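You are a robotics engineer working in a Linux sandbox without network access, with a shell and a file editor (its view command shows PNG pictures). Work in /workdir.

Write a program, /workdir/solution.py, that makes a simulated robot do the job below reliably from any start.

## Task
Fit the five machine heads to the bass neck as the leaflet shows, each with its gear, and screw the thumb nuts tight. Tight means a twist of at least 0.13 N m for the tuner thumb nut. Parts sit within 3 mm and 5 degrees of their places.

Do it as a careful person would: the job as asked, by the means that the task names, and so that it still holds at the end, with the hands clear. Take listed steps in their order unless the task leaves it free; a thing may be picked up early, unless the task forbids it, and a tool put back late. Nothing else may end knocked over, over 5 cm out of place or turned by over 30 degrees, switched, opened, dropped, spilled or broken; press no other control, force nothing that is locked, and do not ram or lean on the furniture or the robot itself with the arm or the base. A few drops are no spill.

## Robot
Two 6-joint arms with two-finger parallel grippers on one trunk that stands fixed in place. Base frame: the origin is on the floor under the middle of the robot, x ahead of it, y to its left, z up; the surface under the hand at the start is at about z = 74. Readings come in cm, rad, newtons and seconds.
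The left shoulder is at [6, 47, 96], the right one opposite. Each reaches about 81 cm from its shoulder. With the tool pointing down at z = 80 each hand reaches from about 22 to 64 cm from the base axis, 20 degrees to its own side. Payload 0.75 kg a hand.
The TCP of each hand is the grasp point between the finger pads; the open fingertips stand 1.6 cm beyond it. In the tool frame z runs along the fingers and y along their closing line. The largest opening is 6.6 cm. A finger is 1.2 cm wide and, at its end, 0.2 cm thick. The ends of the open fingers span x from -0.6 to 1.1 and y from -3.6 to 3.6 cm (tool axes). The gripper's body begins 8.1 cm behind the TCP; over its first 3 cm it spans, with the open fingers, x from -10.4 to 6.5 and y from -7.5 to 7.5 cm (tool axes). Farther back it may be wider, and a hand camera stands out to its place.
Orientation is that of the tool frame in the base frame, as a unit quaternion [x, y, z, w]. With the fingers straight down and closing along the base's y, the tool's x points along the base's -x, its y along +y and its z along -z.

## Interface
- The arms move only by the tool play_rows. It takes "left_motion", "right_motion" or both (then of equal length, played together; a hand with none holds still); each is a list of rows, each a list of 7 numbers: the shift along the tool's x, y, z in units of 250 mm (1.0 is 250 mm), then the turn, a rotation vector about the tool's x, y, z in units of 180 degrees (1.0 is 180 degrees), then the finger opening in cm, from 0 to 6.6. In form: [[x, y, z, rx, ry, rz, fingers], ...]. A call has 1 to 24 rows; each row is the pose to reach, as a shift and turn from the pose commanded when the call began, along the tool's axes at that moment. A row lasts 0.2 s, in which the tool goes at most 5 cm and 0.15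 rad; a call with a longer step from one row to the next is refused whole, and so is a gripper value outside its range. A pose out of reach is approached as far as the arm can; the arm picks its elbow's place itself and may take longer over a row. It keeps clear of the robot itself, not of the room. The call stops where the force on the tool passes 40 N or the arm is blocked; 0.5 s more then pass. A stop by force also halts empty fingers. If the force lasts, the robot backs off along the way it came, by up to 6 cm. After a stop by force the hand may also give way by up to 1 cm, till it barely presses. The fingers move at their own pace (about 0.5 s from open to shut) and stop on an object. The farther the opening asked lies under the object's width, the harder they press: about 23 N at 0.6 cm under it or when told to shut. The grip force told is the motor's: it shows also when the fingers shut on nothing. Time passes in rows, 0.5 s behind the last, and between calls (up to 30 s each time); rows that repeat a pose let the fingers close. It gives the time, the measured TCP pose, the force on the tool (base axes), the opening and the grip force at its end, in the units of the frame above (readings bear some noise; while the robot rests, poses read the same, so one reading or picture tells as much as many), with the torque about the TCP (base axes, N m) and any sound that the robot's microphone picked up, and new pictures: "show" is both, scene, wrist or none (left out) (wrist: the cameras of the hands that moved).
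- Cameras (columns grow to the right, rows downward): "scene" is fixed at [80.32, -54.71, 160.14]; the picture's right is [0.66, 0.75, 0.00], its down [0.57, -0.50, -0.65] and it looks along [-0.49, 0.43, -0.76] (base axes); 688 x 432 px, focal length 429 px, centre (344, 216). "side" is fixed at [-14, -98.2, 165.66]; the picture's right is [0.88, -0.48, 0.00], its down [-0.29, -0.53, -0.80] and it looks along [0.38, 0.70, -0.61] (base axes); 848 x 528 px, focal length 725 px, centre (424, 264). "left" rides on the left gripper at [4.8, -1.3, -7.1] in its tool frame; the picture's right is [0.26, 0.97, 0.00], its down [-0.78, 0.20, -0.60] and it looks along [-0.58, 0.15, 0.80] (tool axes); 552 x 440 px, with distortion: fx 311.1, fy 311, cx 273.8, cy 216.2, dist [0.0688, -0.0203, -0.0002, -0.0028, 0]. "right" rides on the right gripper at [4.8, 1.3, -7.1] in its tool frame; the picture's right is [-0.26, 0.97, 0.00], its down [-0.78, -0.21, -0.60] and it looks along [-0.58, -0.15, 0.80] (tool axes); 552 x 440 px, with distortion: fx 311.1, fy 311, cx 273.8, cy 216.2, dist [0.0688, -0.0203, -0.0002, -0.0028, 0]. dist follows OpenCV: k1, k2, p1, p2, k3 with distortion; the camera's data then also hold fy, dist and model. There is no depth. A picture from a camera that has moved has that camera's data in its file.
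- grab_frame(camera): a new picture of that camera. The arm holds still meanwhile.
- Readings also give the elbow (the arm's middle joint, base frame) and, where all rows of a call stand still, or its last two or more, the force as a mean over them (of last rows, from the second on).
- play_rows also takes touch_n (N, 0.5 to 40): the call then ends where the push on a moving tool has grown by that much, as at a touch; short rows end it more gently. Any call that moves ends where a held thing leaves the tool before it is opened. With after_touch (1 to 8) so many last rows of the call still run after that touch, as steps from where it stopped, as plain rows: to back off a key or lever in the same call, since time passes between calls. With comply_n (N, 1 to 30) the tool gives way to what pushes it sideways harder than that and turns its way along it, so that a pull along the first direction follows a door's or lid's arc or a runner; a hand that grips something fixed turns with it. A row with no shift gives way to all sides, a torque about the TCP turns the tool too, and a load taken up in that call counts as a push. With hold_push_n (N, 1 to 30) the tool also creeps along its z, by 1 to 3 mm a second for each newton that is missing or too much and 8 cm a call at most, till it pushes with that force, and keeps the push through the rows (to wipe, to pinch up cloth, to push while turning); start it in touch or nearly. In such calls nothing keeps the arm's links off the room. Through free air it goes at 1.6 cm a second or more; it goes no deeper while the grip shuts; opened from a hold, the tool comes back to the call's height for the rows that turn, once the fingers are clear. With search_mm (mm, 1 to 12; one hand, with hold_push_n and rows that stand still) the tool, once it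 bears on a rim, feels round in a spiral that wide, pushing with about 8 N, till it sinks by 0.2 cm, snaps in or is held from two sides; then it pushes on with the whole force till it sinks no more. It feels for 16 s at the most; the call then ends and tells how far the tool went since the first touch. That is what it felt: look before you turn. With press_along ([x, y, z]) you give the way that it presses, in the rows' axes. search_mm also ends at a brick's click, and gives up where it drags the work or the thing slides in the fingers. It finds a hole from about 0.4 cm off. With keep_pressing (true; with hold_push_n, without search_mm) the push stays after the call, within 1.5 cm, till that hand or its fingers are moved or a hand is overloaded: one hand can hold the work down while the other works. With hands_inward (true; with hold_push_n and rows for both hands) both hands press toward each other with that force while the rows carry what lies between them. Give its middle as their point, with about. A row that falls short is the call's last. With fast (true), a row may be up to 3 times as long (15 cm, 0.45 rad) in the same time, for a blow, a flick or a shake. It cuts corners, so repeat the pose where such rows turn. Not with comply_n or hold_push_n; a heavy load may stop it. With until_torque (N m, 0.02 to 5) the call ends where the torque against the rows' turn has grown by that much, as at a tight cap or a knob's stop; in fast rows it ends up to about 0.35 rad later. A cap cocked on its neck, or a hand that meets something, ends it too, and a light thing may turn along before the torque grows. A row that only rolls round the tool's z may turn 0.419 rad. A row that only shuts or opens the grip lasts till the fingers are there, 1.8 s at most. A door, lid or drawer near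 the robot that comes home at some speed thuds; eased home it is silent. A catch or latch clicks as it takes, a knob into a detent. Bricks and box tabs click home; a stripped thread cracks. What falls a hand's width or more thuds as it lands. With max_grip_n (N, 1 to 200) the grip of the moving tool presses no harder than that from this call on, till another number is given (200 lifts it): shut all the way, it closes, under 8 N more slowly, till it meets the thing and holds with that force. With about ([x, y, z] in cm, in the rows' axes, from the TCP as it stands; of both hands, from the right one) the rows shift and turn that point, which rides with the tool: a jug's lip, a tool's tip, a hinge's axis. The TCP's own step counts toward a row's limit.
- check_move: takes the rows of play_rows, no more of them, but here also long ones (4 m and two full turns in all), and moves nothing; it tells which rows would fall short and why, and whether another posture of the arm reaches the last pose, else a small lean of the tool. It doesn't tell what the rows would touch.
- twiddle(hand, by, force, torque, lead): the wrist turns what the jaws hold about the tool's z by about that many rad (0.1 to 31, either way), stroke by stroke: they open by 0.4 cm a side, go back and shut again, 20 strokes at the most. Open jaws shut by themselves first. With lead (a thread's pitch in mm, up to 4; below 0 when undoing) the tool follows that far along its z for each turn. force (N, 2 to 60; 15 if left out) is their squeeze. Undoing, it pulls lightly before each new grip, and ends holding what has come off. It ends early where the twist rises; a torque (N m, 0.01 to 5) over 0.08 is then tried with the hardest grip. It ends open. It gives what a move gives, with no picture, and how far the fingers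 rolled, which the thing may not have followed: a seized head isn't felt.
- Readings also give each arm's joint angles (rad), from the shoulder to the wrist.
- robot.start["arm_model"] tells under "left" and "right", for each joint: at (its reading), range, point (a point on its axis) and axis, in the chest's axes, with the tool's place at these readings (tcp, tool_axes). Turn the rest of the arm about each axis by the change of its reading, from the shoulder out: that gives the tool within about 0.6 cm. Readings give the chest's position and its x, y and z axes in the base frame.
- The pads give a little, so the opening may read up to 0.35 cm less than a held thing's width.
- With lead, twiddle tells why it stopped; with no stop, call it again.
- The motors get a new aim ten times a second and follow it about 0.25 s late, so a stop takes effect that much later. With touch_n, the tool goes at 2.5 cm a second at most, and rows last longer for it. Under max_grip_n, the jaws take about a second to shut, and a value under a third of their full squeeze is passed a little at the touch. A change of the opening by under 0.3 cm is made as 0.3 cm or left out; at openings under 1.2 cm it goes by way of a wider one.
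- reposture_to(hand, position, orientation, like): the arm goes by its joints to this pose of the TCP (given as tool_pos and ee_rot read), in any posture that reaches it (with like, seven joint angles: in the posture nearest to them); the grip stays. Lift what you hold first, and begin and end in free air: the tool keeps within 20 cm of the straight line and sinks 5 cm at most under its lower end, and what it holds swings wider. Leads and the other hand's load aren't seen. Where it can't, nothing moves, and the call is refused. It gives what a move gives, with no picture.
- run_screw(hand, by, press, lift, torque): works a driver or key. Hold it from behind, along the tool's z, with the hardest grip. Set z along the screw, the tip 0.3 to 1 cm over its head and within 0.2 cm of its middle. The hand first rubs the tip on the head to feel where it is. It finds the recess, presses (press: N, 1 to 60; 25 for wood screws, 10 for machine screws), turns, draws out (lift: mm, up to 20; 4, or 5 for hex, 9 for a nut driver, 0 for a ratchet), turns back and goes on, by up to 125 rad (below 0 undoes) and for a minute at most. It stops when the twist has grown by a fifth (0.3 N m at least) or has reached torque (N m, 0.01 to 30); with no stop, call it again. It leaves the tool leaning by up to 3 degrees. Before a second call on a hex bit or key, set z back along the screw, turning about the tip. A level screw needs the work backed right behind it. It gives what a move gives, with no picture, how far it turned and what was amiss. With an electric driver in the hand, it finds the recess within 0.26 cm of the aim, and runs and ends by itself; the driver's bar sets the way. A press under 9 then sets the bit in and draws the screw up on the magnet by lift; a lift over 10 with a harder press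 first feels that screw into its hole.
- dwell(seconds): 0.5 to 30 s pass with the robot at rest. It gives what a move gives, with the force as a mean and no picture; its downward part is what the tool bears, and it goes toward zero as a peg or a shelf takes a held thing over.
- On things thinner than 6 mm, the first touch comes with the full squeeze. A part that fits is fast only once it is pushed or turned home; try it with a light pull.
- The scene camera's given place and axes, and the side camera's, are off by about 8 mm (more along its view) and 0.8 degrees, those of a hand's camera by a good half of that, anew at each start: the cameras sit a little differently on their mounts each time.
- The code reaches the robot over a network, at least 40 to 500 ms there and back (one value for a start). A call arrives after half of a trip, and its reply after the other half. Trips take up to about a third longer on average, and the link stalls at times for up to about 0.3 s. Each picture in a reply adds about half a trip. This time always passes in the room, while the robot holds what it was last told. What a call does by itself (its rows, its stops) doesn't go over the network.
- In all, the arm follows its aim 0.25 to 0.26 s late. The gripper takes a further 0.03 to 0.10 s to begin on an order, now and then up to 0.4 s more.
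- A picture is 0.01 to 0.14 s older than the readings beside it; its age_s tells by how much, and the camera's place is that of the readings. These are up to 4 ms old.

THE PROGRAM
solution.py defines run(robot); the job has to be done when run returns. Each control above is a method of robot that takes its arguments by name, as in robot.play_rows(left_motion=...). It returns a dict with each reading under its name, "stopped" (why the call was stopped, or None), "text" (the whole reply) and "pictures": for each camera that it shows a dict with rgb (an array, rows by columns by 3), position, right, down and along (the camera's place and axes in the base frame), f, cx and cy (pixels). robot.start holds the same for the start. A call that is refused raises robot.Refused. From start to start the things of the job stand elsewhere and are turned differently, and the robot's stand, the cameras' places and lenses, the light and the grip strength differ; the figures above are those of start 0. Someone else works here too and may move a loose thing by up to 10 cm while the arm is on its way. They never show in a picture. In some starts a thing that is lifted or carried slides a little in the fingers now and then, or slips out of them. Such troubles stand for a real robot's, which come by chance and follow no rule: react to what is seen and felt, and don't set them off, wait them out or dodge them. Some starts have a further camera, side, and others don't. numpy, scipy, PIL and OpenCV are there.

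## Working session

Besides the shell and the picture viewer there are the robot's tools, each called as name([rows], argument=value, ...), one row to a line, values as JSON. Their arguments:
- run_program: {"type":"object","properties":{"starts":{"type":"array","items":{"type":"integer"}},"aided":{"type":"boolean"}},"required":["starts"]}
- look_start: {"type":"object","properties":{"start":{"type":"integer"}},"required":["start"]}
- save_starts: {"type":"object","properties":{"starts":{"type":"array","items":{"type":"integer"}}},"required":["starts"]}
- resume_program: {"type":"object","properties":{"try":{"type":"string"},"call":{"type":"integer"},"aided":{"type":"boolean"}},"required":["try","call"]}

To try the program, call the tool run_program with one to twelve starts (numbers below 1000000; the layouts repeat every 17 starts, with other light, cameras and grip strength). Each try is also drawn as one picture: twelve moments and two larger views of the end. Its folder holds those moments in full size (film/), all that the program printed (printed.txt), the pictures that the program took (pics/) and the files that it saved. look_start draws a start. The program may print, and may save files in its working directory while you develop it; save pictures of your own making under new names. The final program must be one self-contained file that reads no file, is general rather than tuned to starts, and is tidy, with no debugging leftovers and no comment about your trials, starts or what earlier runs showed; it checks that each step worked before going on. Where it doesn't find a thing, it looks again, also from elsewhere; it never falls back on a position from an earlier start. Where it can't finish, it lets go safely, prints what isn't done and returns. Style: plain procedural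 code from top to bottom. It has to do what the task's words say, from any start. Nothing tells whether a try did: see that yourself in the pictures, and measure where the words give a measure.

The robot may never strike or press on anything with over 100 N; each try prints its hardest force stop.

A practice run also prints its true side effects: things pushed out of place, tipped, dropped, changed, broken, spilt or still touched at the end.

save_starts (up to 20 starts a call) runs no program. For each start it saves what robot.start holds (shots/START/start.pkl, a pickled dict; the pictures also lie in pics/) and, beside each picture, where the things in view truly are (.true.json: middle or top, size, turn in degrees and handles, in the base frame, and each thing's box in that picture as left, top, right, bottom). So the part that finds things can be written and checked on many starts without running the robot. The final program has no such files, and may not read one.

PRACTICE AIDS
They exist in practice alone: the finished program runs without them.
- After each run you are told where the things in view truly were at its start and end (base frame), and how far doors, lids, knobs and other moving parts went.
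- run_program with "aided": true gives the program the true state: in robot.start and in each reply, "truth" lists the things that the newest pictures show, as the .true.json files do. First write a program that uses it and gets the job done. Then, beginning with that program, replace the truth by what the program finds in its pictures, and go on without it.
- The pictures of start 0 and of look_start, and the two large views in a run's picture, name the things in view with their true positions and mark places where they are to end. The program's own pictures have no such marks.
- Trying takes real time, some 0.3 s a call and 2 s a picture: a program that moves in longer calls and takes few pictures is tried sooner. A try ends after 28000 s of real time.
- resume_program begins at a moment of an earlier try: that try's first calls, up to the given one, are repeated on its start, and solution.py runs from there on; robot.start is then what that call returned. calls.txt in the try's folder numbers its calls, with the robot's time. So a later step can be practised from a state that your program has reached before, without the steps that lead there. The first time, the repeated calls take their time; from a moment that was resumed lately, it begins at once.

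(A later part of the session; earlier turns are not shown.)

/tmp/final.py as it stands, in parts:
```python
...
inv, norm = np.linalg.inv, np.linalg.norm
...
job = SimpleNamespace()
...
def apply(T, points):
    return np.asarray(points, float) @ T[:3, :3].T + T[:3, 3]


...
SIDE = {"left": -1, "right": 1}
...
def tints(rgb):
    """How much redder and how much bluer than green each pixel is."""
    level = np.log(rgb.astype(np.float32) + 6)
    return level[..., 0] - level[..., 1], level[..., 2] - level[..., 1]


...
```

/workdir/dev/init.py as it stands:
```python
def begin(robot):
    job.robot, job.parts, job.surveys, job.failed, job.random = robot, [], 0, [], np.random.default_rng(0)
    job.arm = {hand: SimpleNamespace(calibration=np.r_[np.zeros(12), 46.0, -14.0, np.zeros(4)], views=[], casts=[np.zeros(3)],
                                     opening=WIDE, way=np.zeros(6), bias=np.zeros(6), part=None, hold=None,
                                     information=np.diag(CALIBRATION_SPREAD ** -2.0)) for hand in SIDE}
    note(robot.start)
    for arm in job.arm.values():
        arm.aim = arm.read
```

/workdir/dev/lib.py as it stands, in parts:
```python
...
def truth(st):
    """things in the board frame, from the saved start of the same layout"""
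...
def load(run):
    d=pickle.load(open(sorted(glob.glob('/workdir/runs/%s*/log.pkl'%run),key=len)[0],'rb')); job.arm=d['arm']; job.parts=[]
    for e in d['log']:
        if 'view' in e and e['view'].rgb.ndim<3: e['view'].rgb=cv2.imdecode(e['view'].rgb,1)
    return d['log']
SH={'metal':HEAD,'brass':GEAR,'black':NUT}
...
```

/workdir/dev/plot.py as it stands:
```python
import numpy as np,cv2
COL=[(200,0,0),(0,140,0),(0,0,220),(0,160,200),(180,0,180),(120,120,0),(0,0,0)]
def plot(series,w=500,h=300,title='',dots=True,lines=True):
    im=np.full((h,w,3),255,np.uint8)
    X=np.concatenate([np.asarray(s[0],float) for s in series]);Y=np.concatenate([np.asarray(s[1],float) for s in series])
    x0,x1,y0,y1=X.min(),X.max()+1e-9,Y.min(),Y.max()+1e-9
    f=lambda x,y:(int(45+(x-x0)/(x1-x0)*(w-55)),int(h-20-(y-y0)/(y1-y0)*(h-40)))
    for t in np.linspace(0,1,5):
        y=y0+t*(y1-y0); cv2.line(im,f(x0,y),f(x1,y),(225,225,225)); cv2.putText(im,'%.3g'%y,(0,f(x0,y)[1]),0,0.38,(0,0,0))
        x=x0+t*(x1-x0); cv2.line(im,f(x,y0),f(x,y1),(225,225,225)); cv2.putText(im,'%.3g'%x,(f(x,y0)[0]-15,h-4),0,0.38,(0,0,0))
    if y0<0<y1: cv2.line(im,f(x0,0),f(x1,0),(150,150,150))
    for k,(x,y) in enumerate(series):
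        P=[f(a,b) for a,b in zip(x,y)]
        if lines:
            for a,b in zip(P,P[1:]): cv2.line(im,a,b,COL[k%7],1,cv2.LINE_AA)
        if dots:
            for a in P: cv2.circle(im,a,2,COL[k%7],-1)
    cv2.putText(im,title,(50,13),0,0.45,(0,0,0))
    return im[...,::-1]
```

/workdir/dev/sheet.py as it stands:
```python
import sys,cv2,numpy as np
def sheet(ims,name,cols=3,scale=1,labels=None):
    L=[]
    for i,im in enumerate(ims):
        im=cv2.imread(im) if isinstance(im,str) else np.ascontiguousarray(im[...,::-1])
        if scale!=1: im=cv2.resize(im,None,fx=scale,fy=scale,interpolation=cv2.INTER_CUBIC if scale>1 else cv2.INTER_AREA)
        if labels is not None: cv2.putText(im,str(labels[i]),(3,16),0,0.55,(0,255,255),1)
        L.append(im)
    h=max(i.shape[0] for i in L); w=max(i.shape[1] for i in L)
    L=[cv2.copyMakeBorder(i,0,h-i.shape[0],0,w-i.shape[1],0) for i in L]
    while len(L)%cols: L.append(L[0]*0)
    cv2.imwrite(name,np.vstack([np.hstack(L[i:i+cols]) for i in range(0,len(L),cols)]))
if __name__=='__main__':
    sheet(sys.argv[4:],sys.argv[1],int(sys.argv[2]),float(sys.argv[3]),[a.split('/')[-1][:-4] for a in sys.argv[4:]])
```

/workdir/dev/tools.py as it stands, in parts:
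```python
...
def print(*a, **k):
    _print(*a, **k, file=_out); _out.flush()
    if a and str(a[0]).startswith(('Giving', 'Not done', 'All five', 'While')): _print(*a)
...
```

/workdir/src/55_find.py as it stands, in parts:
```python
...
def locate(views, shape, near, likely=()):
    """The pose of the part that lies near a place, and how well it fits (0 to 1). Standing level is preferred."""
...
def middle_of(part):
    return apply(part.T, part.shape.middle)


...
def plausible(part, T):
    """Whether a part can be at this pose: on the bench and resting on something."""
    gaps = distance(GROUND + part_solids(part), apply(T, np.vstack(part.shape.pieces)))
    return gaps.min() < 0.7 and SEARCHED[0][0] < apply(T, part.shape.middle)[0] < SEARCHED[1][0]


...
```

```bash
cd /workdir && cat src/55_find.py; cat dev/t_inspect.py; cat dev/par.sh
```

```text
# ---------------------------------------------------------------- finding the parts

SEARCHED = (-20.2, -53), (19, 72)   # the bench from its near edge to the leaflet


def wood_cut(z):
    """A map of where the neck and the racks are at the level z."""
    grid = np.stack(np.meshgrid(np.arange(-10, 20, 0.2), np.arange(-55, 55, 0.2), [z]), -1)[:, :, 0]
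    return (distance(WOOD, grid) < 0.1).astype(np.float32)


WOOD_CUTS = {z: wood_cut(z) for z in (77.8, 78.6, 79.1)}


def behind_wood(eye, points):
    """1 for each point that the neck or a rack hides from the eye."""
    behind = np.zeros(points.shape[:2], np.float32)
    for z, cut in WOOD_CUTS.items():
        share = (z - points[..., 2:]) / np.maximum(eye[2] - points[..., 2:], 0.1)
        crossing = (points + share * (eye - points))[..., :2]
        behind = np.maximum(behind, sample(cut, (crossing + [10, 55]) / 0.2) * (share[..., 0] > 0))
    return behind


def evidence(views, stuff, points, blur):
    """How much the pictures agree that each point is of this stuff."""
    flat = points.reshape(len(points), -1, 3)
    total, count = np.zeros(flat.shape[:2], np.float32), np.zeros(flat.shape[:2], np.float32)
    for view in views:
        local = apply(inv(camera(view)), flat)
        pixels = project(view, local)
        seen = (in_frame(view, pixels) & (local[..., 2] > 4)) * (1 - sample(hidden(view).astype(np.float32), pixels))
        seen *= 1 - behind_wood(camera(view)[:3, 3], flat)
        like = cv2.GaussianBlur(likeness(view, stuff), (0, 0), blur * view.K[0, 0] / max(np.median(local[..., 2]), 10))
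        total += seen * np.log(sample(like, pixels) + 0.08)
        count += seen
    return ((np.exp(total / np.maximum(count, 0.01)) - 0.08) * (count > 0.5)).reshape(points.shape[:-1])


def rivals(shape):
    """The known parts that leave no room for another of this shape: its like, and those that were seen clearly."""
    return [part for part in job.parts if part.shape is shape or part.seat is not None or part.quality > 0.65]


def candidates(views, shape, low, high):
    """Places in a stretch of the bench where such a part may lie, the likeliest first."""
    cell, low, high = 0.3, np.maximum(low, SEARCHED[0]), np.minimum(high, SEARCHED[1])
    xs, ys, zs = np.arange(low[0], high[0], cell), np.arange(low[1], high[1], cell), np.arange(74.5, 80.6, 0.7)
    points = np.stack(np.meshgrid(xs, ys, zs, indexing="ij"), -1)
    height = distance(FURNITURE, points)
    field = evidence(views, shape.look, points, 0.15) * (height > 0.25) * (height < shape.size / 2)
    lying = solids_of([part for part in rivals(shape) if part.seat is None])
    field *= (distance(lying, points, 1.0) > 0.6).all(2, keepdims=True)
    field *= distance(solids_of([part for part in job.parts if part.seat is not None]), points, 1.0) > 0.6
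    top = np.subtract(*(ndimage.gaussian_filter(field.max(2), shape.size * share / cell) for share in (0.25, 0.7)))
    peaks = np.argwhere((top == ndimage.maximum_filter(top, int(0.7 * shape.size / cell))) & (top > 0.06))
    levels = ndimage.gaussian_filter(field, [shape.size / 4 / cell] * 2 + [0.5]).argmax(2)
    return [points[i, j, levels[i, j]] for i, j in sorted(peaks, key=lambda p: -top[tuple(p)])]


def cover(views, shape, T):
    """How much of the part's silhouette has its look, and by how many pixels that outweighs the rest."""
    like = np.concatenate([likeness(view, shape.look)[silhouette(view, M @ T, shape) > hidden(view)]
                           for view, M in views])
    return like.sum() / max(len(like), 1), (2 * like - 1).sum()


def guesses(views, shape, near, count):
    """Rough poses that put the part's core where the pictures show its look."""
    cell, half = 0.25, 32
    steps = np.arange(-half, half + 1) * cell
    grid = np.stack(np.meshgrid(steps, steps, steps, indexing="ij"), -1)
    field = evidence(views, shape.look, near + grid, 0.2).ravel()
    strides = np.array([len(steps) ** 2, len(steps), 1])
    reach = np.arange(-4, 5) * (2 if shape is HEAD else 1)
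    shifts = corners(reach, reach, reach[1:-1] * 1.5).astype(int)
    cores = np.round((shape.core - shape.middle) @ np.swapaxes(shape.turns, 1, 2) / cell).astype(int)
    starts, moves = ((cores + half) @ strides).astype(np.int32), (shifts @ strides).astype(np.int32)
    lows = (shape.turns[:, 2] @ (np.vstack(shape.pieces)[::3] - shape.middle).T).min(1)
    scores = np.stack([field[starts + m].mean(1) for m in moves], 1)
    scores[near[2] + shifts[:, 2] * cell + lows[:, None] < TABLE_TOP - 0.5] = 0
    found = []
    for k in np.argsort(-scores.max(1))[:count]:
        R = shape.turns[k]
        found.append(pose(R, near + shifts[scores[k].argmax()] * cell - R @ shape.middle))
    return found


def standing(shape, near):
    """The pose of a gear or nut that stands level on whatever is under this place."""
    pegs = [T for T in shape.usual if norm((T[:3, 3] - near)[:2]) < 1]
    line = near * [1, 1, 0] + np.arange(TABLE_TOP, near[2] + 0.3, 0.05)[:, None] * UP
    floor = line[distance(BENCH + WOOD, line) < 0.01, 2].max(initial=TABLE_TOP)
    return pegs[0] if pegs else pose(p=[*near[:2], floor])


def blanked(view, mask):
    return SimpleNamespace(**{**vars(view), "maps": {**view.maps, "hidden": mask | hidden(view)}})


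def past_wood(view, z):
    """The view with the wood blanked out where it hides the level z."""
    C, (rows, columns) = camera(view), view.rgb.shape[:2]
    pixels = np.stack(np.meshgrid(np.arange(1, columns, 3), np.arange(1, rows, 3)), -1)
    behind = behind_wood(C[:3, 3], on_level(view, C, pixels, z).reshape(*pixels.shape[:2], 3))
    return blanked(view, (cv2.resize(behind, (columns, rows)) > 0.9).astype(np.uint8))


def past_paddles(view):
    """The view with the paddles of the fitted machine heads blanked out."""
    mask, M = hidden(view), inv(camera(view))
    for part in job.parts:
        if part.shape is HEAD and part.seat is not None:
            mask = mask | cv2.dilate(silhouette(view, M @ part.T, OVERHANG), np.ones((7, 7), np.uint8))
    return blanked(view, mask)


def stands_out(views, T):
    """0 to 1: whether some picture shows a nut at T blacker, or less red, than its surroundings. Shadows stay red."""
    best = 0.0
    for view, M in views:
        whole = silhouette(view, M @ T, NUT)
        ring = cv2.dilate(whole, np.ones((15, 15), np.uint8)) > cv2.dilate(whole, np.ones((7, 7), np.uint8))
        inside, around = whole > hidden(view), ring > hidden(view)
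        if inside.sum() > max(0.4 * whole.sum(), 20) and around.sum() > 10:
            like, red = likeness(view, NUT.look), tints(cv2.GaussianBlur(view.rgb * view.gains, (0, 0), 0.7))[0]
            greyest = np.percentile(red[inside], 25)
            blacker = ramp(like[inside].mean() - np.percentile(like[ring], 75), 0.2, 0.68) * ramp(greyest, 0.42, 0.28)
            best = max(best, blacker, ramp(np.percentile(red[around], 25) - greyest, 0.25, 0.45))
    return best


def buried(shape, T):
    return np.mean(distance(BENCH + WOOD, apply(T, shape.core)) < -0.25) > 0.35


def locate(views, shape, near, likely=()):
    """The pose of the part that lies near a place, and how well it fits (0 to 1). Standing level is preferred."""
    views = [v for v in views if in_frame(v, project(v, apply(inv(camera(v)), near)), 20)]
    views = [past_wood(view, near[2]) for view in views] if shape is NUT else views
    sights, starts, best = on_board(views), [], (None, 0.0, -np.inf)
    if not views:
        return best[:2]
    rough = sorted(guesses(views, shape, near, 120), key=lambda T: -cover(sights, shape, T)[1])
    for T in [T for T in [*likely, *shape.usual] if norm(apply(T, shape.middle) - near) < shape.size] + rough:
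        if len(starts) < (8 if shape is HEAD else 4) and all(gap(T, other)[1] > 0.5 for other, _, _ in starts):
            starts.append((T, shape.doubt, 0.0))
    if shape is not HEAD:
        starts.append((standing(shape, near), [1, 1, 0.02, 1e-3, 1e-3, 1e-3], 0.3))
    for T, spread, favour in starts:
        T, share = fit(shape, sights, T, spread, [10, 8, 6, 4, 3, 2])
        like, area = cover(sights, shape, T)
        merit = area * (0.5 + share) + favour * abs(area)
        if merit > best[2] and not buried(shape, T):
            best = T, min(share, like), merit
    return best[0], best[1] * (stands_out(sights, best[0]) if shape is NUT and best[1] > 0 else 1)


def shows_hole(views, T, z):
    """Above zero if the pictures show a hole in the nut's end at z, below zero if they show none."""
    vote = 0.0
    for view, M in on_board(views):
        facing = -unit(apply(M @ T, [0, 0, z])) @ (M @ T)[:3, 2] * np.sign(z - NUT.middle[2])
        bright = view.rgb.mean(2, dtype=np.float32) + 3
        rings = project(view, apply(M @ T, [circle(0.12, 16, z), circle(0.52, 16, z)]))
        inner, outer = np.median(sample(bright, rings), 1)
        vote += max(facing - 0.2, 0) * (0.82 - inner / outer)
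    return vote


def right_way_up(views, shape, T):
    """A gear has no top; a nut has its hole at the lower end."""
    over = turned(np.eye(4), [np.pi, 0, 0], shape.middle)
    T = T @ over if T[2, 2] < 0 and shape is not HEAD else T
    return T @ over if shape is NUT and shows_hole(views, T, 1.1) > shows_hole(views, T, 0) else T


def middle_of(part):
    return apply(part.T, part.shape.middle)


def nearer_hand(place):
    return min(SIDE, key=lambda hand: norm((shoulder(hand) - job.arm[hand].calibration[12:15] - place)[:2]))


def overlaps(shape, T, parts):
    return np.mean(distance(solids_of(parts), apply(T, shape.core)) < 0.35) > 0.15


def plausible(part, T):
    """Whether a part can be at this pose: on the bench and resting on something."""
    gaps = distance(GROUND + part_solids(part), apply(T, np.vstack(part.shape.pieces)))
    return gaps.min() < 0.7 and SEARCHED[0][0] < apply(T, part.shape.middle)[0] < SEARCHED[1][0]


def loose(shape):
    return [part for part in job.parts if part.shape is shape and part.seat is None]


def missing(shape):
    """How many parts of this shape are not on their seats yet."""
    return len(SEATS) - sum(part.shape is shape and part.seat is not None for part in job.parts)


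def forget(parts):
    job.parts = [part for part in job.parts if all(part is not gone for gone in parts)]


def list_parts(views, shape, low, high):
    """Add the parts of this shape that the pictures show in a stretch of the bench; of too many, the clearest stay."""
    views, tried = [past_paddles(view) for view in views], []
    for _ in range(2):
        places = [p for p in candidates(views, shape, low, high) if all(norm(p - old) > 0.5 for old in tried)][:12]
        tried += places
        for T, quality in sorted([locate(views, shape, p) for p in places], key=lambda found: -found[1]):
            quality += 0.15 * (quality > 0 and any(gap(T, usual)[0] < 0.5 for usual in shape.usual))
            part = SimpleNamespace(shape=shape, T=T, quality=quality, seat=None, tries=0, flats=0, firm=0, worked=[])
            if quality > shape.faint and not overlaps(shape, T, rivals(shape)) and plausible(part, T):
                job.parts.append(part)
    forget(sorted(loose(shape), key=lambda part: -part.quality)[missing(shape) + (shape is HEAD):])


def search_headstock(shape):
    """As long as parts are lacking, look closely along the edges of the headstock, where the paddles hide the mat."""
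    for x, y in [(-2, 10.5), (-2, 17), (10.5, 15)]:
        target = np.array([x, y, MAT_TOP + 0.5]) + job.random.uniform(-1, 1, 3) * [0.5, 2, 0]
        if sum(part.quality > 0.6 for part in loose(shape)) < missing(shape):
            views = look(nearer_hand(target), target, 16, 3)
            [keep(v, 'under') for v in views]  # DEV
            list_parts(views, shape, target[:2] - 8, target[:2] + 8)
            print('UNDER', target.round(1), [(middle_of(p).round(1), round(p.quality, 2)) for p in loose(shape)])  # DEV


def survey(shapes):
    """Look over the whole bench, each time from other places, and list the loose parts of these shapes anew."""
    views, again = [], job.surveys > 0
    job.surveys += 1
    for x, y in [(-10, 4), (-10, -12), (-10, -28), (10, -28), (10, -12), (10, 4),
                 (10, 21), (-10, 20), (-10, 37), (-10, 54), (8, 56), (9, 39)]:
        target = np.array([x, y, MAT_TOP + 1]) + again * job.random.uniform(-4, 4, 3) * [1, 1, 0]
        try:
            views += look(nearer_hand(target), target, 30, 1, 0.7 if again else 0.45)
        except Trouble as trouble:
            print("Skipped a view:", trouble)
    [keep(v, 'survey') for v in views]  # DEV
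    for shape in shapes:
        forget(loose(shape))
        list_parts(views, shape, *SEARCHED)
        if again and shape is not HEAD:
            search_headstock(shape)


def inspect(part):
    """Take a close look at a loose part and at the heads around it. If it isn't there, it is struck off the list."""
    shape, near = part.shape, middle_of(part)
    views = look(nearer_hand(near), near, 19 if shape is HEAD else 14, 3)
    T, part.quality = locate([past_paddles(view) for view in views], shape, near, [part.T])
    alike = [other for other in job.parts if other.shape is shape and other is not part]
    [keep(v, 'inspect', shape=shape.look, **({} if T is None else {'H': T})) for v in views]  # DEV
    seated = [other for other in alike if other.seat is not None]
    if part.quality < shape.clear or not plausible(part, T) or overlaps(shape, T, seated):
        forget([part])
        list_parts(views, shape, near[:2] - 11, near[:2] + 11)
        raise Trouble("no %s lies where one was seen" % shape.name)
    sunk = 0 if shape is HEAD else max(-distance(BENCH, apply(T, shape.pieces[0])).min(), 0)
    part.T = shifted(right_way_up(views, shape, T), sunk * UP)
    forget([other for other in alike if overlaps(shape, other.T, [part])])
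    if shape is HEAD:
        list_parts(views, HEAD, near[:2] - 9, near[:2] + 9)


def past_others(view, part):
    """The view with those parts blanked out that may stand in front of this one."""
    mask, M = hidden(view), inv(camera(view))
    for other in job.parts:
        apart = middle_of(other) - middle_of(part)
        if other is not part and apart[2] > -0.2 and norm(apart) < 12:
            mask = mask | cv2.dilate(silhouette(view, M @ other.T, other.shape), np.ones((9, 9), np.uint8))
    return blanked(view, mask)


def refit(part, views, spread, reaches=(6, 4, 3, 2), start=None):
    """The part's pose as these pictures have it, and whether they show it at all. The spread is in the board's axes."""
    sights = on_board([past_others(view, part) for view in views])
    T = part.T if start is None else start
    T, share = fit(part.shape, sights, T, spread, reaches, pose(p=apply(T, part.shape.middle)))
    return T, min(share, cover(sights, part.shape, T)[0])
exec(open('/workdir/dev/lib.py').read())
for run in sys.argv[2:]:
    st=int(run.split('start')[1]); t,B=truth(st)
    d=pickle.load(open('/workdir/runs/%s/log.pkl'%run,'rb')); job.arm=d['arm']; G={}
    for e in d['log']:
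        if e['tag']=='inspect' and e['shape'] in sys.argv[1].split(',') and 'H' in e: G.setdefault(e['n'],[]).append(e)
    for n,es in list(G.items())[:14]:
        sh=SH[es[0]['shape']]; V=[e['view'] for e in es]
        for v in V: v.rgb=cv2.imdecode(v.rgb,1)
        job.parts=[SimpleNamespace(shape=SH[a],T=T,seat=s) for a,T,s in es[0]['parts']]
        me=min((p for p in job.parts if p.shape is sh),key=lambda p:norm(middle_of(p)-apply(es[0]['H'],sh.middle)))
        T,q=locate(V,sh,middle_of(me),[me.T])
        if T is None: print(st,n,'none'); continue
        m=apply(T,sh.middle); p=min((p for p,_,_ in t[sh.look]),key=lambda p:norm(p-m)); T=right_way_up(V,sh,T)
        print(st,n,sh.look,m.round(1),'off',(m-p).round(2) if norm(m-p)<3 else '-','tilt %.0f'%np.degrees(np.arccos(T[2,2].clip(-1,1))),'q %.2f'%q,'vs old %.2f %.0f'%(norm(m-apply(es[0]['H'],sh.middle)),np.degrees(np.arccos(abs(T[:3,2]@es[0]['H'][:3,2]).clip(0,1)))),'' if plausible(me,T) else 'IMPLAUSIBLE',flush=True)
#!/bin/bash
# usage: par.sh script arg prefix
export OMP_NUM_THREADS=1 OPENBLAS_NUM_THREADS=1
R=($(ls /workdir/runs | grep "^$3")); n=${#R[@]}; h=$(( (n+1)/2 ))
python3 /workdir/dev/$1 $2 ${R[@]:0:$h} > /tmp/a.txt 2>&1 &
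python3 /workdir/dev/$1 $2 ${R[@]:$h} > /tmp/b.txt 2>&1; wait; cat /tmp/a.txt /tmp/b.txt
```

```bash
cd /workdir && cat src/50_shapes.py src/45_survey.py; cat dev/lib.py
```

```text
# ---------------------------------------------------------------- the parts and their outlines in a picture

def drum(radius, low, high, at=(0, 0), n=24):
    return np.vstack([circle(radius, n, low), circle(radius, n, high)]) + [*at, 0]


PADDLE = np.array([5.35, 1.94, 0.69])


def head_pieces():
    """A machine head as convex pieces: z along its stud, x toward its paddle, the origin under its plate."""
    ring = drum(0.42, 0, 0.17, n=12)
    plate = np.vstack([ring + [x, y, 0] for x in (-1.12, 1.12) for y in (-1.03, 2.11)])
    paddle = np.vstack([drum(0.94, -0.18, 0.18, n=32), drum(1, -0.09, 0.09, n=32)])
    a = np.arctan2(paddle[:, 1], paddle[:, 0])
    paddle[:, :2] *= (1 - 0.035 * np.cos(3 * a) - 0.013 * np.cos(5 * a))[:, None] * [1.527, 1.675]
    post, pin = np.vstack([drum(0.69, -3.01, 0), circle(0.62, 24, -3.08)]), drum(0.17, -0.54, 0, PIN[:2])
    shoulder_, stud = drum(0.33, 0.17, 0.82), drum(0.21, 0.82, 1.5)
    worm, shaft = (drum(*size, (1.94, 0.69))[:, [2, 0, 1]] for size in [(0.39, -1.23, 1.23), (0.27, 1.47, 4.0)])
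    bearings = [corners(xs, (1.53, 2.35), (0.17, 1.16)) for xs in [(1.23, 1.47), (-1.47, -1.23)]]
    return [plate, post, shoulder_, stud, pin, worm, *bearings, shaft, paddle + PADDLE]


# A shape has pieces for its outline, solids for keeping clear, core points for the rough search and the places where
# it usually stands. A fit above faint gets a part listed, and a close look must confirm it with one above clear.
HEAD = SimpleNamespace(
    name="machine head", look="metal", size=7.0, faint=0.38, clear=0.48, middle=np.array([1.5, 1.0, 0.0]),
    pieces=head_pieces(),
    solids=[box([-1.54, -1.45, 0], [1.54, 2.53, 0.18]), rod([0, 0, -3.15], [0, 0, 0], 0.7),
            rod([0, 0, 0], [0, 0, 1.6], 0.34), rod([-1.25, 1.94, 0.69], [1.25, 1.94, 0.69], 0.42),
            rod([1.4, 1.94, 0.7], [4, 1.94, 0.7], 0.27),
            box([-1.48, 1.53, 0], [-1.22, 2.35, 1.17]), box([1.22, 1.53, 0], [1.48, 2.35, 1.17]),
            rod([5.3, 1.94, 0.5], [5.3, 1.94, 0.9], 1.68), rod([0, 1.9, -0.55], [0, 1.9, 0], 0.2)],
    core=np.vstack([corners((-1.1, 0, 1.1), (-1, 0.5, 2), [0.1]), corners((-0.3, 0.3), [0], (-1, -1.8, -2.7)),
                    [[0, 0, 1.1]], corners((-1, 0, 1, 2.2, 3.2), [1.94], [0.7]), circle(1.15, 8) + PADDLE, PADDLE]),
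    usual=RACK_SEATS, turns=Rotation.random(4000, random_state=0).as_matrix(), doubt=[1, 1, 1, 0.3, 0.3, 0.3])
OVERHANG = SimpleNamespace(pieces=HEAD.pieces[-2:])   # the paddle and its shaft, which stand out over the mat
AXIS_TURNS = np.array([np.eye(3)] + [rot_z(a) @ rot_y(tilt)
                                     for tilt in (0.5, 1.0, np.pi / 2) for a in np.arange(12) * np.pi / 6])
GEAR = SimpleNamespace(
    name="gear", look="brass", size=2.7, faint=0.5, clear=0.5, middle=np.array([0, 0, 0.35]),
    pieces=[drum(1.31, 0, 0.7, n=40)],
    solids=[rod([0, 0, 0], [0, 0, 0.7], 1.36)], core=drum(1.1, 0.1, 0.6, n=8),
    usual=[pose(p=peg) for peg in PEGS], turns=AXIS_TURNS, doubt=[1, 1, 1, 0.2, 0.2, 1e-3])
NUT = SimpleNamespace(
    name="thumb nut", look="black", size=2.0, faint=0.55, clear=0.48, middle=np.array([0, 0, 0.55]),
    pieces=[np.vstack([drum(0.885, 0, 0.95, n=32), circle(0.78, 32, 1.1)])],
    solids=[rod([0, 0, 0], [0, 0, 1.1], 0.9)], core=drum(0.75, 0.12, 0.95, n=8),
    usual=[], turns=AXIS_TURNS, doubt=[1, 1, 1, 0.2, 0.2, 1e-3])
# Colour differences count in full at an edge; brightness, which highlights spoil, counts a little.
EDGE_COLOURS = {"metal": np.float32([[1, -0.5, 0.08], [-1, -0.5, 0.08], [0, 0.95, 0.05]]),
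                "brass": np.float32([[0.3, -0.5, 0.1], [-0.3, -0.5, 0.1], [0, 1.0, 0.05]]),
                "black": np.float32([[0.6, 0, 0], [0, 0.6, 0], [0, 0, 0.4]])}


def hull_mask(view, hulls):
    mask = np.zeros(view.rgb.shape[:2], np.uint8)
    for hull in hulls:
        cv2.fillConvexPoly(mask, np.round(np.clip(hull, -3000, 3000) * 16).astype(np.int32), 1, shift=4)
    return mask


def hidden(view):
    """The pixels that the fingers of either hand cover."""
    if "hidden" not in view.maps:
        levels, hulls = np.r_[1.62, np.arange(1, -6.1, -0.5)], []
        other = inv(camera(view)) @ true_pose(OTHER[view.hand], view.other[0])
        for M, width in [(inv(mount(view.hand)), view.width)] + [(other, view.other[1])] * int(other[2, 3] > 5):
            for side in (-1, 1):
                pixels = project(view, apply(M, finger(side, width, levels)))
                pixels = pixels.reshape(len(levels), -1, 2).astype(np.float32)
                hulls += [cv2.convexHull(np.vstack(pixels[k:k + 2]))[:, 0] for k in range(len(levels) - 1)]
        view.maps["hidden"] = cv2.dilate(hull_mask(view, hulls), np.ones((7, 7), np.uint8))
    return view.maps["hidden"]


def ramp(value, none, full):
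    return np.clip((value - none) / (full - none), 0, 1)


def likeness(view, stuff):
    """For each pixel, 0 to 1: how much it looks like metal, brass (with its glare or matt) or black plastic."""
    if stuff not in view.maps:
        rgb = cv2.GaussianBlur(view.rgb.astype(np.float32), (0, 0), 0.7)
        rgb *= 1 + (view.gains - 1) * ramp(rgb.min(2, keepdims=True), 250, 210)
        red, blue = tints(rgb)
        green = rgb[..., 1]
        if stuff == "metal":
            like = ramp(red, 0.5, 0.1) * ramp(blue - 0.04 * ramp(green, 170, 220), -0.17, -0.08)
        elif stuff == "matt brass":
            like = ramp(blue - np.interp(red, [0.05, 0.3, 0.4, 0.55], [-0.3, -0.52, -0.52, -0.2]), 0, -0.12)
        elif stuff == "brass":
            like = np.maximum(likeness(view, "matt brass"), 0.65 * ramp(green, 185, 205) * ramp(red, 0.11, 0.06))
        else:
            grey = ramp(red, 0.5, 0.25) * ramp(red, -0.14, -0.06) * ramp(blue, -0.25, -0.15)
            shade = rgb.max(2) / np.percentile(rgb.max(2)[::8, ::8], 65)
            dark = np.interp(shade, [0.12, 0.26, 0.44], [1, 0.5, 0])
            like = np.maximum(grey * ramp(green, 180, 150) * ramp(shade, 1.0, 0.8), dark)
        view.maps[stuff] = like.astype(np.float32)
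    return view.maps[stuff]


def outline(view, M, shape, spacing=2.5):
    """The visible outline of a part at M in the camera's frame: its points, their pixels and normals."""
    hulls, rows = [], []
    for piece in shape.pieces:
        pixels = project(view, apply(M, piece))
        order = cv2.convexHull(pixels.astype(np.float32), returnPoints=False)[:, 0]
        loop = np.r_[order, order[0]]
        sides = np.diff(pixels[loop], axis=0) + 1e-9
        length = np.r_[0, np.cumsum(norm(sides, axis=1))]
        at = np.arange(spacing / 2, min(length[-1], 2000), spacing)
        k = np.searchsorted(length, at) - 1
        share = ((at - length[k]) / (length[k + 1] - length[k]))[:, None]
        rows.append(np.c_[piece[loop[k]] * (1 - share) + piece[loop[k + 1]] * share, unit(sides[k][:, ::-1] * [1, -1])])
        hulls.append(pixels[order])
    rows = np.vstack(rows)
    pixels = project(view, apply(M, rows[:, :3]))
    beside = pixels + 2.2 * rows[:, 3:]
    seen = in_frame(view, beside)
    x, y = np.round(beside[seen]).astype(int).T
    seen[seen] = (hull_mask(view, hulls) | hidden(view))[y, x] == 0
    C, local = camera(view), apply(M, rows[:, :3])
    seen &= distance(WOOD, apply(C, local - unit(local) * np.array([0.3, 1.2, 2.5])[:, None, None]), 0.1).min(0) > -0.15
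    return rows[seen, :3], pixels[seen], rows[seen, 3:]


def edges(view, stuff, pixels, normals, reach):
    """How far along each normal the part's edge lies, and how clear it is."""
    if "edge " + stuff not in view.maps:
        view.maps["edge " + stuff] = (view.rgb * view.gains) @ EDGE_COLOURS[stuff]
    steps = np.arange(-reach - 2, reach + 2.1, 0.5)
    lines = pixels[:, None] + steps[:, None] * normals[:, None]
    colour, like, at = sample(view.maps["edge " + stuff], lines), sample(likeness(view, stuff), lines), steps[4:-4]
    change = norm(colour[:, 5:-3] - colour[:, 3:-5], axis=2)
    merit = np.sqrt(change) * np.maximum(like[:, :-8] - like[:, 8:] + 0.15, 0.02) * np.exp(-0.5 * (at / reach) ** 2)
    change *= abs(at - at[merit.argmax(1)][:, None]) < 1.3
    w = np.maximum(change - change.max(1, keepdims=True) / 2, 0) + 1e-9
    return (w * at).sum(1) / w.sum(1), np.clip(merit.max(1) / 2, 0, 1)


def fit(shape, sights, T, spread, reaches, frame=None):
    """Fit a part's pose to sights, each a view with the pose of T's frame in its camera.

    The spread holds for shifts and turns in the given frame, or else in the part's own. The last unknown is by how
    many pixels the picture widens the part. Gives the pose and the share of the outline that lies on an edge.
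    """
    frame = T if frame is None else frame
    x, share, inner = np.zeros(7), 0.0, inv(frame) @ T
    for reach in reaches:
        found = []
        for view, M in sights:
            points, pixels, normals = outline(view, M @ nudged(frame, x) @ inner, shape, max(2.0, reach / 2))
            if len(points):
                offset, weight = edges(view, shape.look, pixels, normals, reach)
                found.append((view, M, points, pixels + offset[:, None] * normals, normals, weight))
        if not found:
            return T, 0.0

        def misses(y):
            P = nudged(frame, y) @ inner
            return np.concatenate([(((project(view, apply(M @ P, points)) - goal) * normals).sum(1) + y[6]) * weight
                                   for view, M, points, goal, normals, weight in found])

        x = solve(misses, x, [*spread, 0.3], max(reach / 5, 0.5), 2)[0]
        weight = np.concatenate([f[5] for f in found])
        share = np.mean(weight * (abs(misses(x)) < 1.2 * weight))
    return nudged(frame, x) @ inner, float(share)


def silhouette(view, M, shape):
    """The pixels that a part at M in the camera's frame covers."""
    pixels = [project(view, apply(M, piece)).astype(np.float32) for piece in shape.pieces]
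    return hull_mask(view, [cv2.convexHull(piece)[:, 0] for piece in pixels])


def on_board(views):
    return [(view, inv(camera(view))) for view in views]


def in_hand(views):
    return [(view, inv(mount(view.hand))) for view in views]


def axes_for(lean, toward, roll):
    """Axes whose z points down, leaning toward a bearing, and whose x points away from the bearing roll."""
    return turn(lean * np.array([np.sin(toward), -np.cos(toward), 0])) @ rot_z(roll) @ DOWN


LOOKING = 4.2   # the least opening that leaves the camera a free view between the fingers
BEARINGS = np.arange(-180, 180, 20) * np.pi / 180
CAMERA_AXES = np.array([axes_for(lean, toward, roll) for lean in (0.15, 0.4, 0.65, 0.85)
                        for toward in BEARINGS[::1 if lean > 0.5 else 2] for roll in BEARINGS])


def viewpoints(hand, target, distance_, steepest):
    """Tool poses from which the hand's camera has a free view of the target, or else the least hindered ones."""
    R = CAMERA_AXES[-CAMERA_AXES[:, 2, 2] > np.cos(steepest)]
    C = np.tile(np.eye(4), (len(R), 1, 1))
    C[:, :3, :3], C[:, :3, 3] = R, target - R @ (distance_ * unit([0, -0.12, 1]))
    T = C @ inv(mount(hand))
    T = T[slack(joints_for(hand, T)) > 0.1]
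    T = T[room(T, gripper_points(max(job.arm[hand].width, LOOKING))[::2], obstacles()) > 1.8]
    sight = target + unit((T @ mount(hand))[:, None, :3, 3] - target) * np.arange(1.5, 9, 0.5)[:, None]
    above = [part for part in job.parts if part.seat is not None and target[2] < NECK_TOP - 1]
    free = distance(FURNITURE + solids_of(above), sight, 1).min(1)
    return T[free > min(0.6, free.max(initial=-1) - 0.3)]


def look(hand, target, distance_, count=1, steepest=0.9, earlier=()):
    """The earlier pictures of the target and so many more, all from well different directions."""
    park(OTHER[hand])
    arm, views = job.arm[hand], list(earlier)
    for farther in (1, 1.2, 1.5, 1.9):
        choices = viewpoints(hand, target, distance_ * farther, steepest)
        if len(choices) > 15:
            break
    if not len(choices):
        raise Trouble("the %s hand's camera can't get a view" % hand)
    joints, directions = joints_for(hand, choices), unit((choices @ mount(hand))[:, :3, 3] - target)
    for _ in range(count):
        used = [unit(camera(view)[:3, 3] - target) for view in views]
        apart = np.min([np.ones(len(choices))] + [norm(directions - direction, axis=1) for direction in used], 0)
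        merit = apart - 0.1 * abs(joints - arm.q).max(1) + 0.3 * np.minimum(slack(joints), 0.4)
        travel(hand, choices[merit.argmax()])
        views.append(snap(hand, max(arm.opening, LOOKING)))
    return views


def find_board(hand):
    """Look about until the holes of the headstock are found, first where the other hand has seen them."""
    s, views = SIDE[hand], []
    for _ in range(4 if job.arm[OTHER[hand]].views else 0):
        views = look(hand, HEADSTOCK, 25, 1, 0.7, views)
        if calibrate(hand, views[-1]):
            return True
    for x, y in [(51, 3), (51, 3 + 10 * s), (51, 3 - 10 * s), (60, 0), (42, 0), (55, -20), (55, 25)]:
        for roll, distance_ in ((0.5 * s, 30), (1.0 * s, 25)):
            R = axes_for(0.05, roll, roll)
            q = inverse(hand, pose(R, [x, y, NECK_TOP] - R @ apply(MOUNT[hand], [0, 0, distance_])))
            if slack(q) > -0.1:
                follow(hand, thinned(hand, joint_way(job.arm[hand].q, q)))
                if calibrate(hand, snap(hand)):
                    return True
    return False


def calibrate_arm(hand, count=10):
    """Take the pictures of the holes that teach the most about the arm."""
    arm = job.arm[hand]
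    random, choices, lessons = np.random.default_rng(0), [], []
    targets = [(HEADSTOCK, d) for d in (15, 17, 19, 22, 26)] + [(HOLES[10:14].mean(0), 20), (HOLES[14:].mean(0), 22)]
    for target, distance_ in targets[:7 if hand == "left" else 5]:
        poses = viewpoints(hand, target, distance_, 0.7)
        poses = poses[room(poses, gripper_points(WIDE)[::3], [CLUTTER]) > 2.5] if len(poses) else poses
        choices += list(random.permutation(poses)[:18])
    for T in choices:
        view = SimpleNamespace(**{**vars(arm.views[0]), "q": joints_for(hand, T), "maps": {}})
        pixels = project(view, apply(inv(camera(view)), HOLES))
        free = (pixels[:, 1] < 140) | (abs(pixels[:, 0] - view.K[0, 2]) < 0.45 * pixels[:, 1])
        view.holes = {k: pixels[k] for k in np.nonzero(in_frame(view, pixels, 15) & free)[0]}
        J = np.stack([hole_misses(view, arm.calibration + 1e-5 * e) / 1e-5 for e in np.eye(18)], 1) \
            if len(view.holes) > 5 else np.zeros((1, 18))
        lessons.append(J.T @ J / 0.5 ** 2)
    for _ in range(min(3 * count, len(choices))):
        if len(arm.views) >= count:
            return
        ways = abs(joints_for(hand, np.array(choices)) - arm.q).max(1)
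        gains = np.linalg.slogdet(arm.information + np.array(lessons))[1] - np.linalg.slogdet(arm.information)[1]
        k = np.argmax(gains / (1 + ways * (3 if len(arm.views) < 3 else 0.5)))
        lessons.pop(k)
        try:
            travel(hand, choices.pop(k))
        except Trouble:
            continue
        calibrate(hand, snap(hand))
    raise Trouble("the %s arm can't be calibrated" % hand)


LOG=[]
import sys,glob,pickle,time; sys.path.insert(0,'/workdir/dev')
for _f in sorted(glob.glob('/workdir/'+__import__('os').environ.get('SRC','src')+'/*.py')): exec(compile(open(_f).read(),_f,'exec'))
if 'begin' not in globals(): exec(open('/workdir/dev/init.py').read())
from sheet import sheet
from plot import plot
np.set_printoptions(suppress=True,precision=3,linewidth=200)
exec(open('/workdir/dev/rect.py').read())
exec(open('/workdir/dev/mock.py').read())
import json
def truth(st):
    """things in the board frame, from the saved start of the same layout"""
    T={}
    for f in glob.glob('/workdir/shots/%d/pics/*.true.json'%(st%17)):
        for t in json.load(open(f))['things']: T[(t['name'],tuple(t['centre']))]=t
    B=[(43.1,-17.5),(43.1,-12.5),(48.1,-17.5),(48.1,-22.5),(48.1,-7.5),(38.1,-12.5),(48.1,-17.5),(53.1,-12.5),(48.1,-17.5),(48.1,-12.5),(48.1,-7.5),(48.1,-17.5),(58.1,-17.5),(43.1,-2.5),(48.1,-12.5),(48.1,-17.5),(43.1,-7.5)][st%17]
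    out={'machine head':[],'tuner gear':[],'tuner thumb nut':[]}
    for (n,c),t in T.items():
        if n in out: out[n].append((np.array(c)-[*B,0],t['tilt'],t['yaw']))
    return dict(metal=out['machine head'],brass=out['tuner gear'],black=out['tuner thumb nut']),B

def load(run):
    d=pickle.load(open(sorted(glob.glob('/workdir/runs/%s*/log.pkl'%run),key=len)[0],'rb')); job.arm=d['arm']; job.parts=[]
    for e in d['log']:
        if 'view' in e and e['view'].rgb.ndim<3: e['view'].rgb=cv2.imdecode(e['view'].rgb,1)
    return d['log']
SH={'metal':HEAD,'brass':GEAR,'black':NUT}
class _U(pickle.Unpickler):
    def persistent_load(s, i): return SH[i]
def load_cp(path):
    vars(job).update(_U(open(glob.glob('/workdir/runs/'+path)[0],'rb')).load()['job'])
def pic_views(run,lo=1,hi=9999):
    out=[]
    for f in sorted(glob.glob('/workdir/runs/%s/pics/*.json'%run)):
        b=f.split('/')[-1][:-5]
        if 'true' in b: continue
        n,h=b.split('_')[:2]
        if h not in SIDE or not lo<=int(n)<=hi: continue
        j=json.load(open(f)); j=j.get('camera',j)
        C=pose(Rotation.from_matrix(np.stack([j[k] for k in ('right','down','along')],1)).as_matrix(),j['position'])
        q=inverse(h,C@inv(MOUNT[h])); rgb=cv2.imread(f[:-5]+'.png')[...,::-1].copy()
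        out.append(SimpleNamespace(n=int(n),hand=h,q=q,width=6.6,K=np.array([[j['f'],0,j['cx']],[0,j['fy'],j['cy']],[0,0,1]]),dist=np.array(j['dist'],float),rgb=rgb,maps={},gains=np.ones(3,np.float32),other=(np.array([0.,0,1.5,0,1.5,0]),6.6)))
    return out
def survey_views(run):
    d=_U(open("/workdir/runs/%s/cp_over.pkl"%run,"rb")).load(); vars(job).update(d["job"])
    V=[e['view'] for e in load(run) if e['tag']=='survey'][:12]; vars(job).update(d["job"])
    if V: return V
    return survey_views_old(run)
def survey_views_old(run,count=12,upto=None):
    """the last pictures before the first checkpoint, with that checkpoint loaded"""
    d=_U(open('/workdir/runs/%s/cp_over.pkl'%run,'rb')).load(); vars(job).update(d['job'])
    V=pic_views(run,1,140); k=[i for i in range(1,len(V)) if V[i].hand=='left' and V[i-1].hand=='right'][0]
    nr=sum(nearer_hand(np.array([x,y,76.3]))=='right' for x,y in [(-10, 4), (-10, -12), (-10, -28), (10, -28), (10, -12), (10, 4),(10, 21), (-10, 20)])
    V=V[k-nr:k-nr+12]
    for v in V:
        v.gains=np.exp(-np.median(job.arm[v.hand].casts[-15:],0)).astype(np.float32)
        s=SIDE[OTHER[v.hand]]; v.other=(inverse(OTHER[v.hand],pose(rot_z(s*0.3)@DOWN,[27,-s*42,100])),6.6)
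    return V
def marked(v,t,sc=0.7):
    im=v.rgb.copy()
    for k,col in (('metal',(0,255,255)),('brass',(255,0,255)),('black',(0,255,0))):
        for p,_,_ in t[k]:
            l=apply(inv(camera(v)),p)
            if l[2]>3: cv2.circle(im,tuple(project(v,l).astype(int).tolist()),22,col,1)
    return cv2.resize(im,None,fx=sc,fy=sc,interpolation=cv2.INTER_AREA)
```

```bash
cd /workdir && ls runs | tail -15 && cat > dev/t_dim.py <<'EOF'
exec(open('/workdir/dev/lib.py').read())
def gain_of(rgb):
    small=cv2.resize(rgb, None, fx=0.2, fy=0.2, interpolation=cv2.INTER_AREA)
    red,blue=tints(small); mat=(red>0.4)&(abs(blue)<0.22)
    m=np.median(small[mat,0]) if mat.mean()>0.1 else np.nan
    return m, np.percentile(rgb.max(2),99.9), rgb.max()
for run in sys.argv[1:]:
    d=pickle.load(open('/workdir/runs/%s/log.pkl'%run,'rb'))
    for h in SIDE:
        r=np.array([gain_of(cv2.imdecode(e['view'].rgb,1)) for e in d['log'] if 'view' in e and e['view'].hand==h][::3])
        if len(r): print(run,h,len(r),'mat',np.nanpercentile(r[:,0],[5,50,95]).round(),'p99.9',np.percentile(r[:,1],[5,50,95]).round(),'max',np.percentile(r[:,2],[5,50,95]).round(), 'nan',np.isnan(r[:,0]).sum())
EOF
python3 dev/t_dim.py $(ls runs | grep '^05[05]_start')
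```

```text
052_start17
053_start17
054_start17
055_start102
055_start103
055_start105
055_start106
055_start107
055_start108
055_start109
055_start111
055_start112
055_start113
055_start114
055_start115
050_start17 left 60 mat [140. 158. 185.] p99.9 [255. 255. 255.] max [255. 255. 255.] nan 4
050_start17 right 104 mat [108. 132. 155.] p99.9 [228. 252. 255.] max [245. 255. 255.] nan 2
050_start18 left 38 mat [119. 145. 157.] p99.9 [223. 248. 255.] max [229. 254. 255.] nan 1
050_start18 right 68 mat [118. 147. 170.] p99.9 [242. 255. 255.] max [248. 255. 255.] nan 7
050_start19 left 27 mat [151. 182. 211.] p99.9 [251. 255. 255.] max [255. 255. 255.] nan 5
050_start19 right 61 mat [121. 154. 184.] p99.9 [250. 255. 255.] max [255. 255. 255.] nan 5
050_start20 left 15 mat [129. 151. 155.] p99.9 [240. 255. 255.] max [248. 255. 255.] nan 3
050_start20 right 55 mat [119. 138. 165.] p99.9 [232. 247. 255.] max [237. 253. 255.] nan 3
050_start21 left 47 mat [137. 158. 175.] p99.9 [249. 255. 255.] max [255. 255. 255.] nan 7
050_start21 right 30 mat [152. 182. 204.] p99.9 [255. 255. 255.] max [255. 255. 255.] nan 5
050_start24 left 39 mat [132. 159. 180.] p99.9 [255. 255. 255.] max [255. 255. 255.] nan 3
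050_start24 right 52 mat [138. 164. 183.] p99.9 [255. 255. 255.] max [255. 255. 255.] nan 11
050_start25 left 25 mat [124. 142. 161.] p99.9 [236. 255. 255.] max [243. 255. 255.] nan 5
050_start25 right 48 mat [115. 142. 164.] p99.9 [251. 255. 255.] max [255. 255. 255.] nan 4
050_start30 left 59 mat [114. 130. 154.] p99.9 [225. 248. 255.] max [237. 252. 255.] nan 3
050_start30 right 30 mat [135. 153. 184.] p99.9 [240. 255. 255.] max [255. 255. 255.] nan 1
050_start31 left 29 mat [103. 123. 135.] p99.9 [204. 219. 240.] max [215. 232. 253.] nan 6
050_start31 right 49 mat [116. 140. 161.] p99.9 [234. 255. 255.] max [241. 255. 255.] nan 4
050_start32 left 19 mat [121. 141. 154.] p99.9 [251. 255. 255.] max [255. 255. 255.] nan 3
050_start32 right 53 mat [110. 130. 154.] p99.9 [233. 255. 255.] max [243. 255. 255.] nan 7
050_start33 left 56 mat [146. 177. 216.] p99.9 [247. 255. 255.] max [255. 255. 255.] nan 7
050_start33 right 33 mat [132. 170. 206.] p99.9 [238. 255. 255.] max [249. 255. 255.] nan 1
050_start63 left 48 mat [163. 186. 224.] p99.9 [253. 255. 255.] max [255. 255. 255.] nan 3
050_start63 right 63 mat [138. 182. 218.] p99.9 [245. 255. 255.] max [250. 255. 255.] nan 9
055_start102 left 26 mat [120. 137. 145.] p99.9 [244. 255. 255.] max [255. 255. 255.] nan 3
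055_start102 right 45 mat [ 96. 114. 140.] p99.9 [211. 233. 252.] max [232. 248. 255.] nan 6
055_start103 left 51 mat [135. 157. 176.] p99.9 [255. 255. 255.] max [255. 255. 255.] nan 2
055_start103 right 90 mat [60. 76. 89.] p99.9 [129. 143. 156.] max [136. 151. 166.] nan 3
055_start105 left 18 mat [134. 142. 159.] p99.9 [232. 246. 255.] max [241. 252. 255.] nan 4
055_start105 right 68 mat [113. 145. 169.] p99.9 [235. 255. 255.] max [246. 255. 255.] nan 6
055_start106 left 60 mat [115. 153. 185.] p99.9 [245. 255. 255.] max [255. 255. 255.] nan 6
055_start106 right 39 mat [ 94. 135. 161.] p99.9 [221. 236. 255.] max [226. 244. 255.] nan 1
055_start107 left 30 mat [133. 156. 188.] p99.9 [230. 251. 255.] max [243. 255. 255.] nan 3
055_start107 right 48 mat [113. 151. 189.] p99.9 [229. 246. 255.] max [241. 255. 255.] nan 0
055_start108 left 28 mat [151. 177. 212.] p99.9 [255. 255. 255.] max [255. 255. 255.] nan 7
055_start108 right 56 mat [105. 143. 174.] p99.9 [218. 237. 254.] max [232. 250. 255.] nan 3
055_start109 left 35 mat [113. 132. 153.] p99.9 [234. 253. 255.] max [246. 255. 255.] nan 2
055_start109 right 49 mat [124. 146. 163.] p99.9 [236. 255. 255.] max [249. 255. 255.] nan 4
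055_start111 left 54 mat [133. 148. 175.] p99.9 [250. 255. 255.] max [255. 255. 255.] nan 9
055_start111 right 69 mat [114. 140. 156.] p99.9 [220. 244. 255.] max [232. 253. 255.] nan 7
055_start112 left 54 mat [125. 151. 175.] p99.9 [253. 255. 255.] max [255. 255. 255.] nan 10
055_start112 right 44 mat [118. 138. 164.] p99.9 [220. 242. 255.] max [232. 253. 255.] nan 5
055_start113 left 25 mat [143. 172. 205.] p99.9 [246. 255. 255.] max [253. 255. 255.] nan 1
055_start113 right 60 mat [135. 174. 204.] p99.9 [253. 255. 255.] max [255. 255. 255.] nan 8
055_start114 left 23 mat [160. 180. 204.] p99.9 [248. 255. 255.] max [255. 255. 255.] nan 5
055_start114 right 61 mat [162. 198. 232.] p99.9 [255. 255. 255.] max [255. 255. 255.] nan 15
055_start115 left 66 mat [118. 137. 164.] p99.9 [241. 255. 255.] max [254. 255. 255.] nan 8
055_start115 right 22 mat [137. 158. 171.] p99.9 [252. 255. 255.] max [255. 255. 255.] nan 0
```

```bash
cd /workdir && cat > dev/t_dim2.py <<'EOF'
exec(open('/workdir/dev/lib.py').read())
run=sys.argv[1]; gain=float(sys.argv[2])
st=int(run.split('start')[1]); t,B=truth(st)
d=pickle.load(open('/workdir/runs/%s/log.pkl'%run,'rb')); job.arm=d['arm']; G={}
for e in d['log']:
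    if e['tag']=='inspect' and e['view'].hand=='right': G.setdefault(e['n'],[]).append(e)
for n,es in list(G.items()):
    if 'H' not in es[0]: continue
    sh=SH[es[0]['shape']]; V=[e['view'] for e in es]
    for v in V: v.rgb=cv2.convertScaleAbs(cv2.imdecode(v.rgb,1),alpha=gain); v.maps={}
    job.parts=[SimpleNamespace(shape=SH[a],T=T,seat=s) for a,T,s in es[0]['parts']]
    me=min((p for p in job.parts if p.shape is sh),key=lambda p:norm(middle_of(p)-apply(es[0]['H'],sh.middle)))
    T,q=locate(V,sh,middle_of(me),[me.T])
    if T is None: print(st,n,'none'); continue
    m=apply(T,sh.middle); p=min((p for p,_,_ in t[sh.look]),key=lambda p:norm(p-m))
    print(st,n,sh.look,m.round(1),'off',(m-p).round(2) if norm(m-p)<3 else '-','q %.2f'%q,'' if plausible(me,T) else 'IMPLAUSIBLE',flush=True)
EOF
export OMP_NUM_THREADS=1; python3 dev/t_dim2.py 055_start103 1 > /tmp/a.txt 2>&1 & python3 dev/t_dim2.py 055_start103 1.65 > /tmp/b.txt 2>&1; wait; paste /tmp/a.txt /tmp/b.txt | column -t -s$'\t'
```

```text
bash: column: command not found
```

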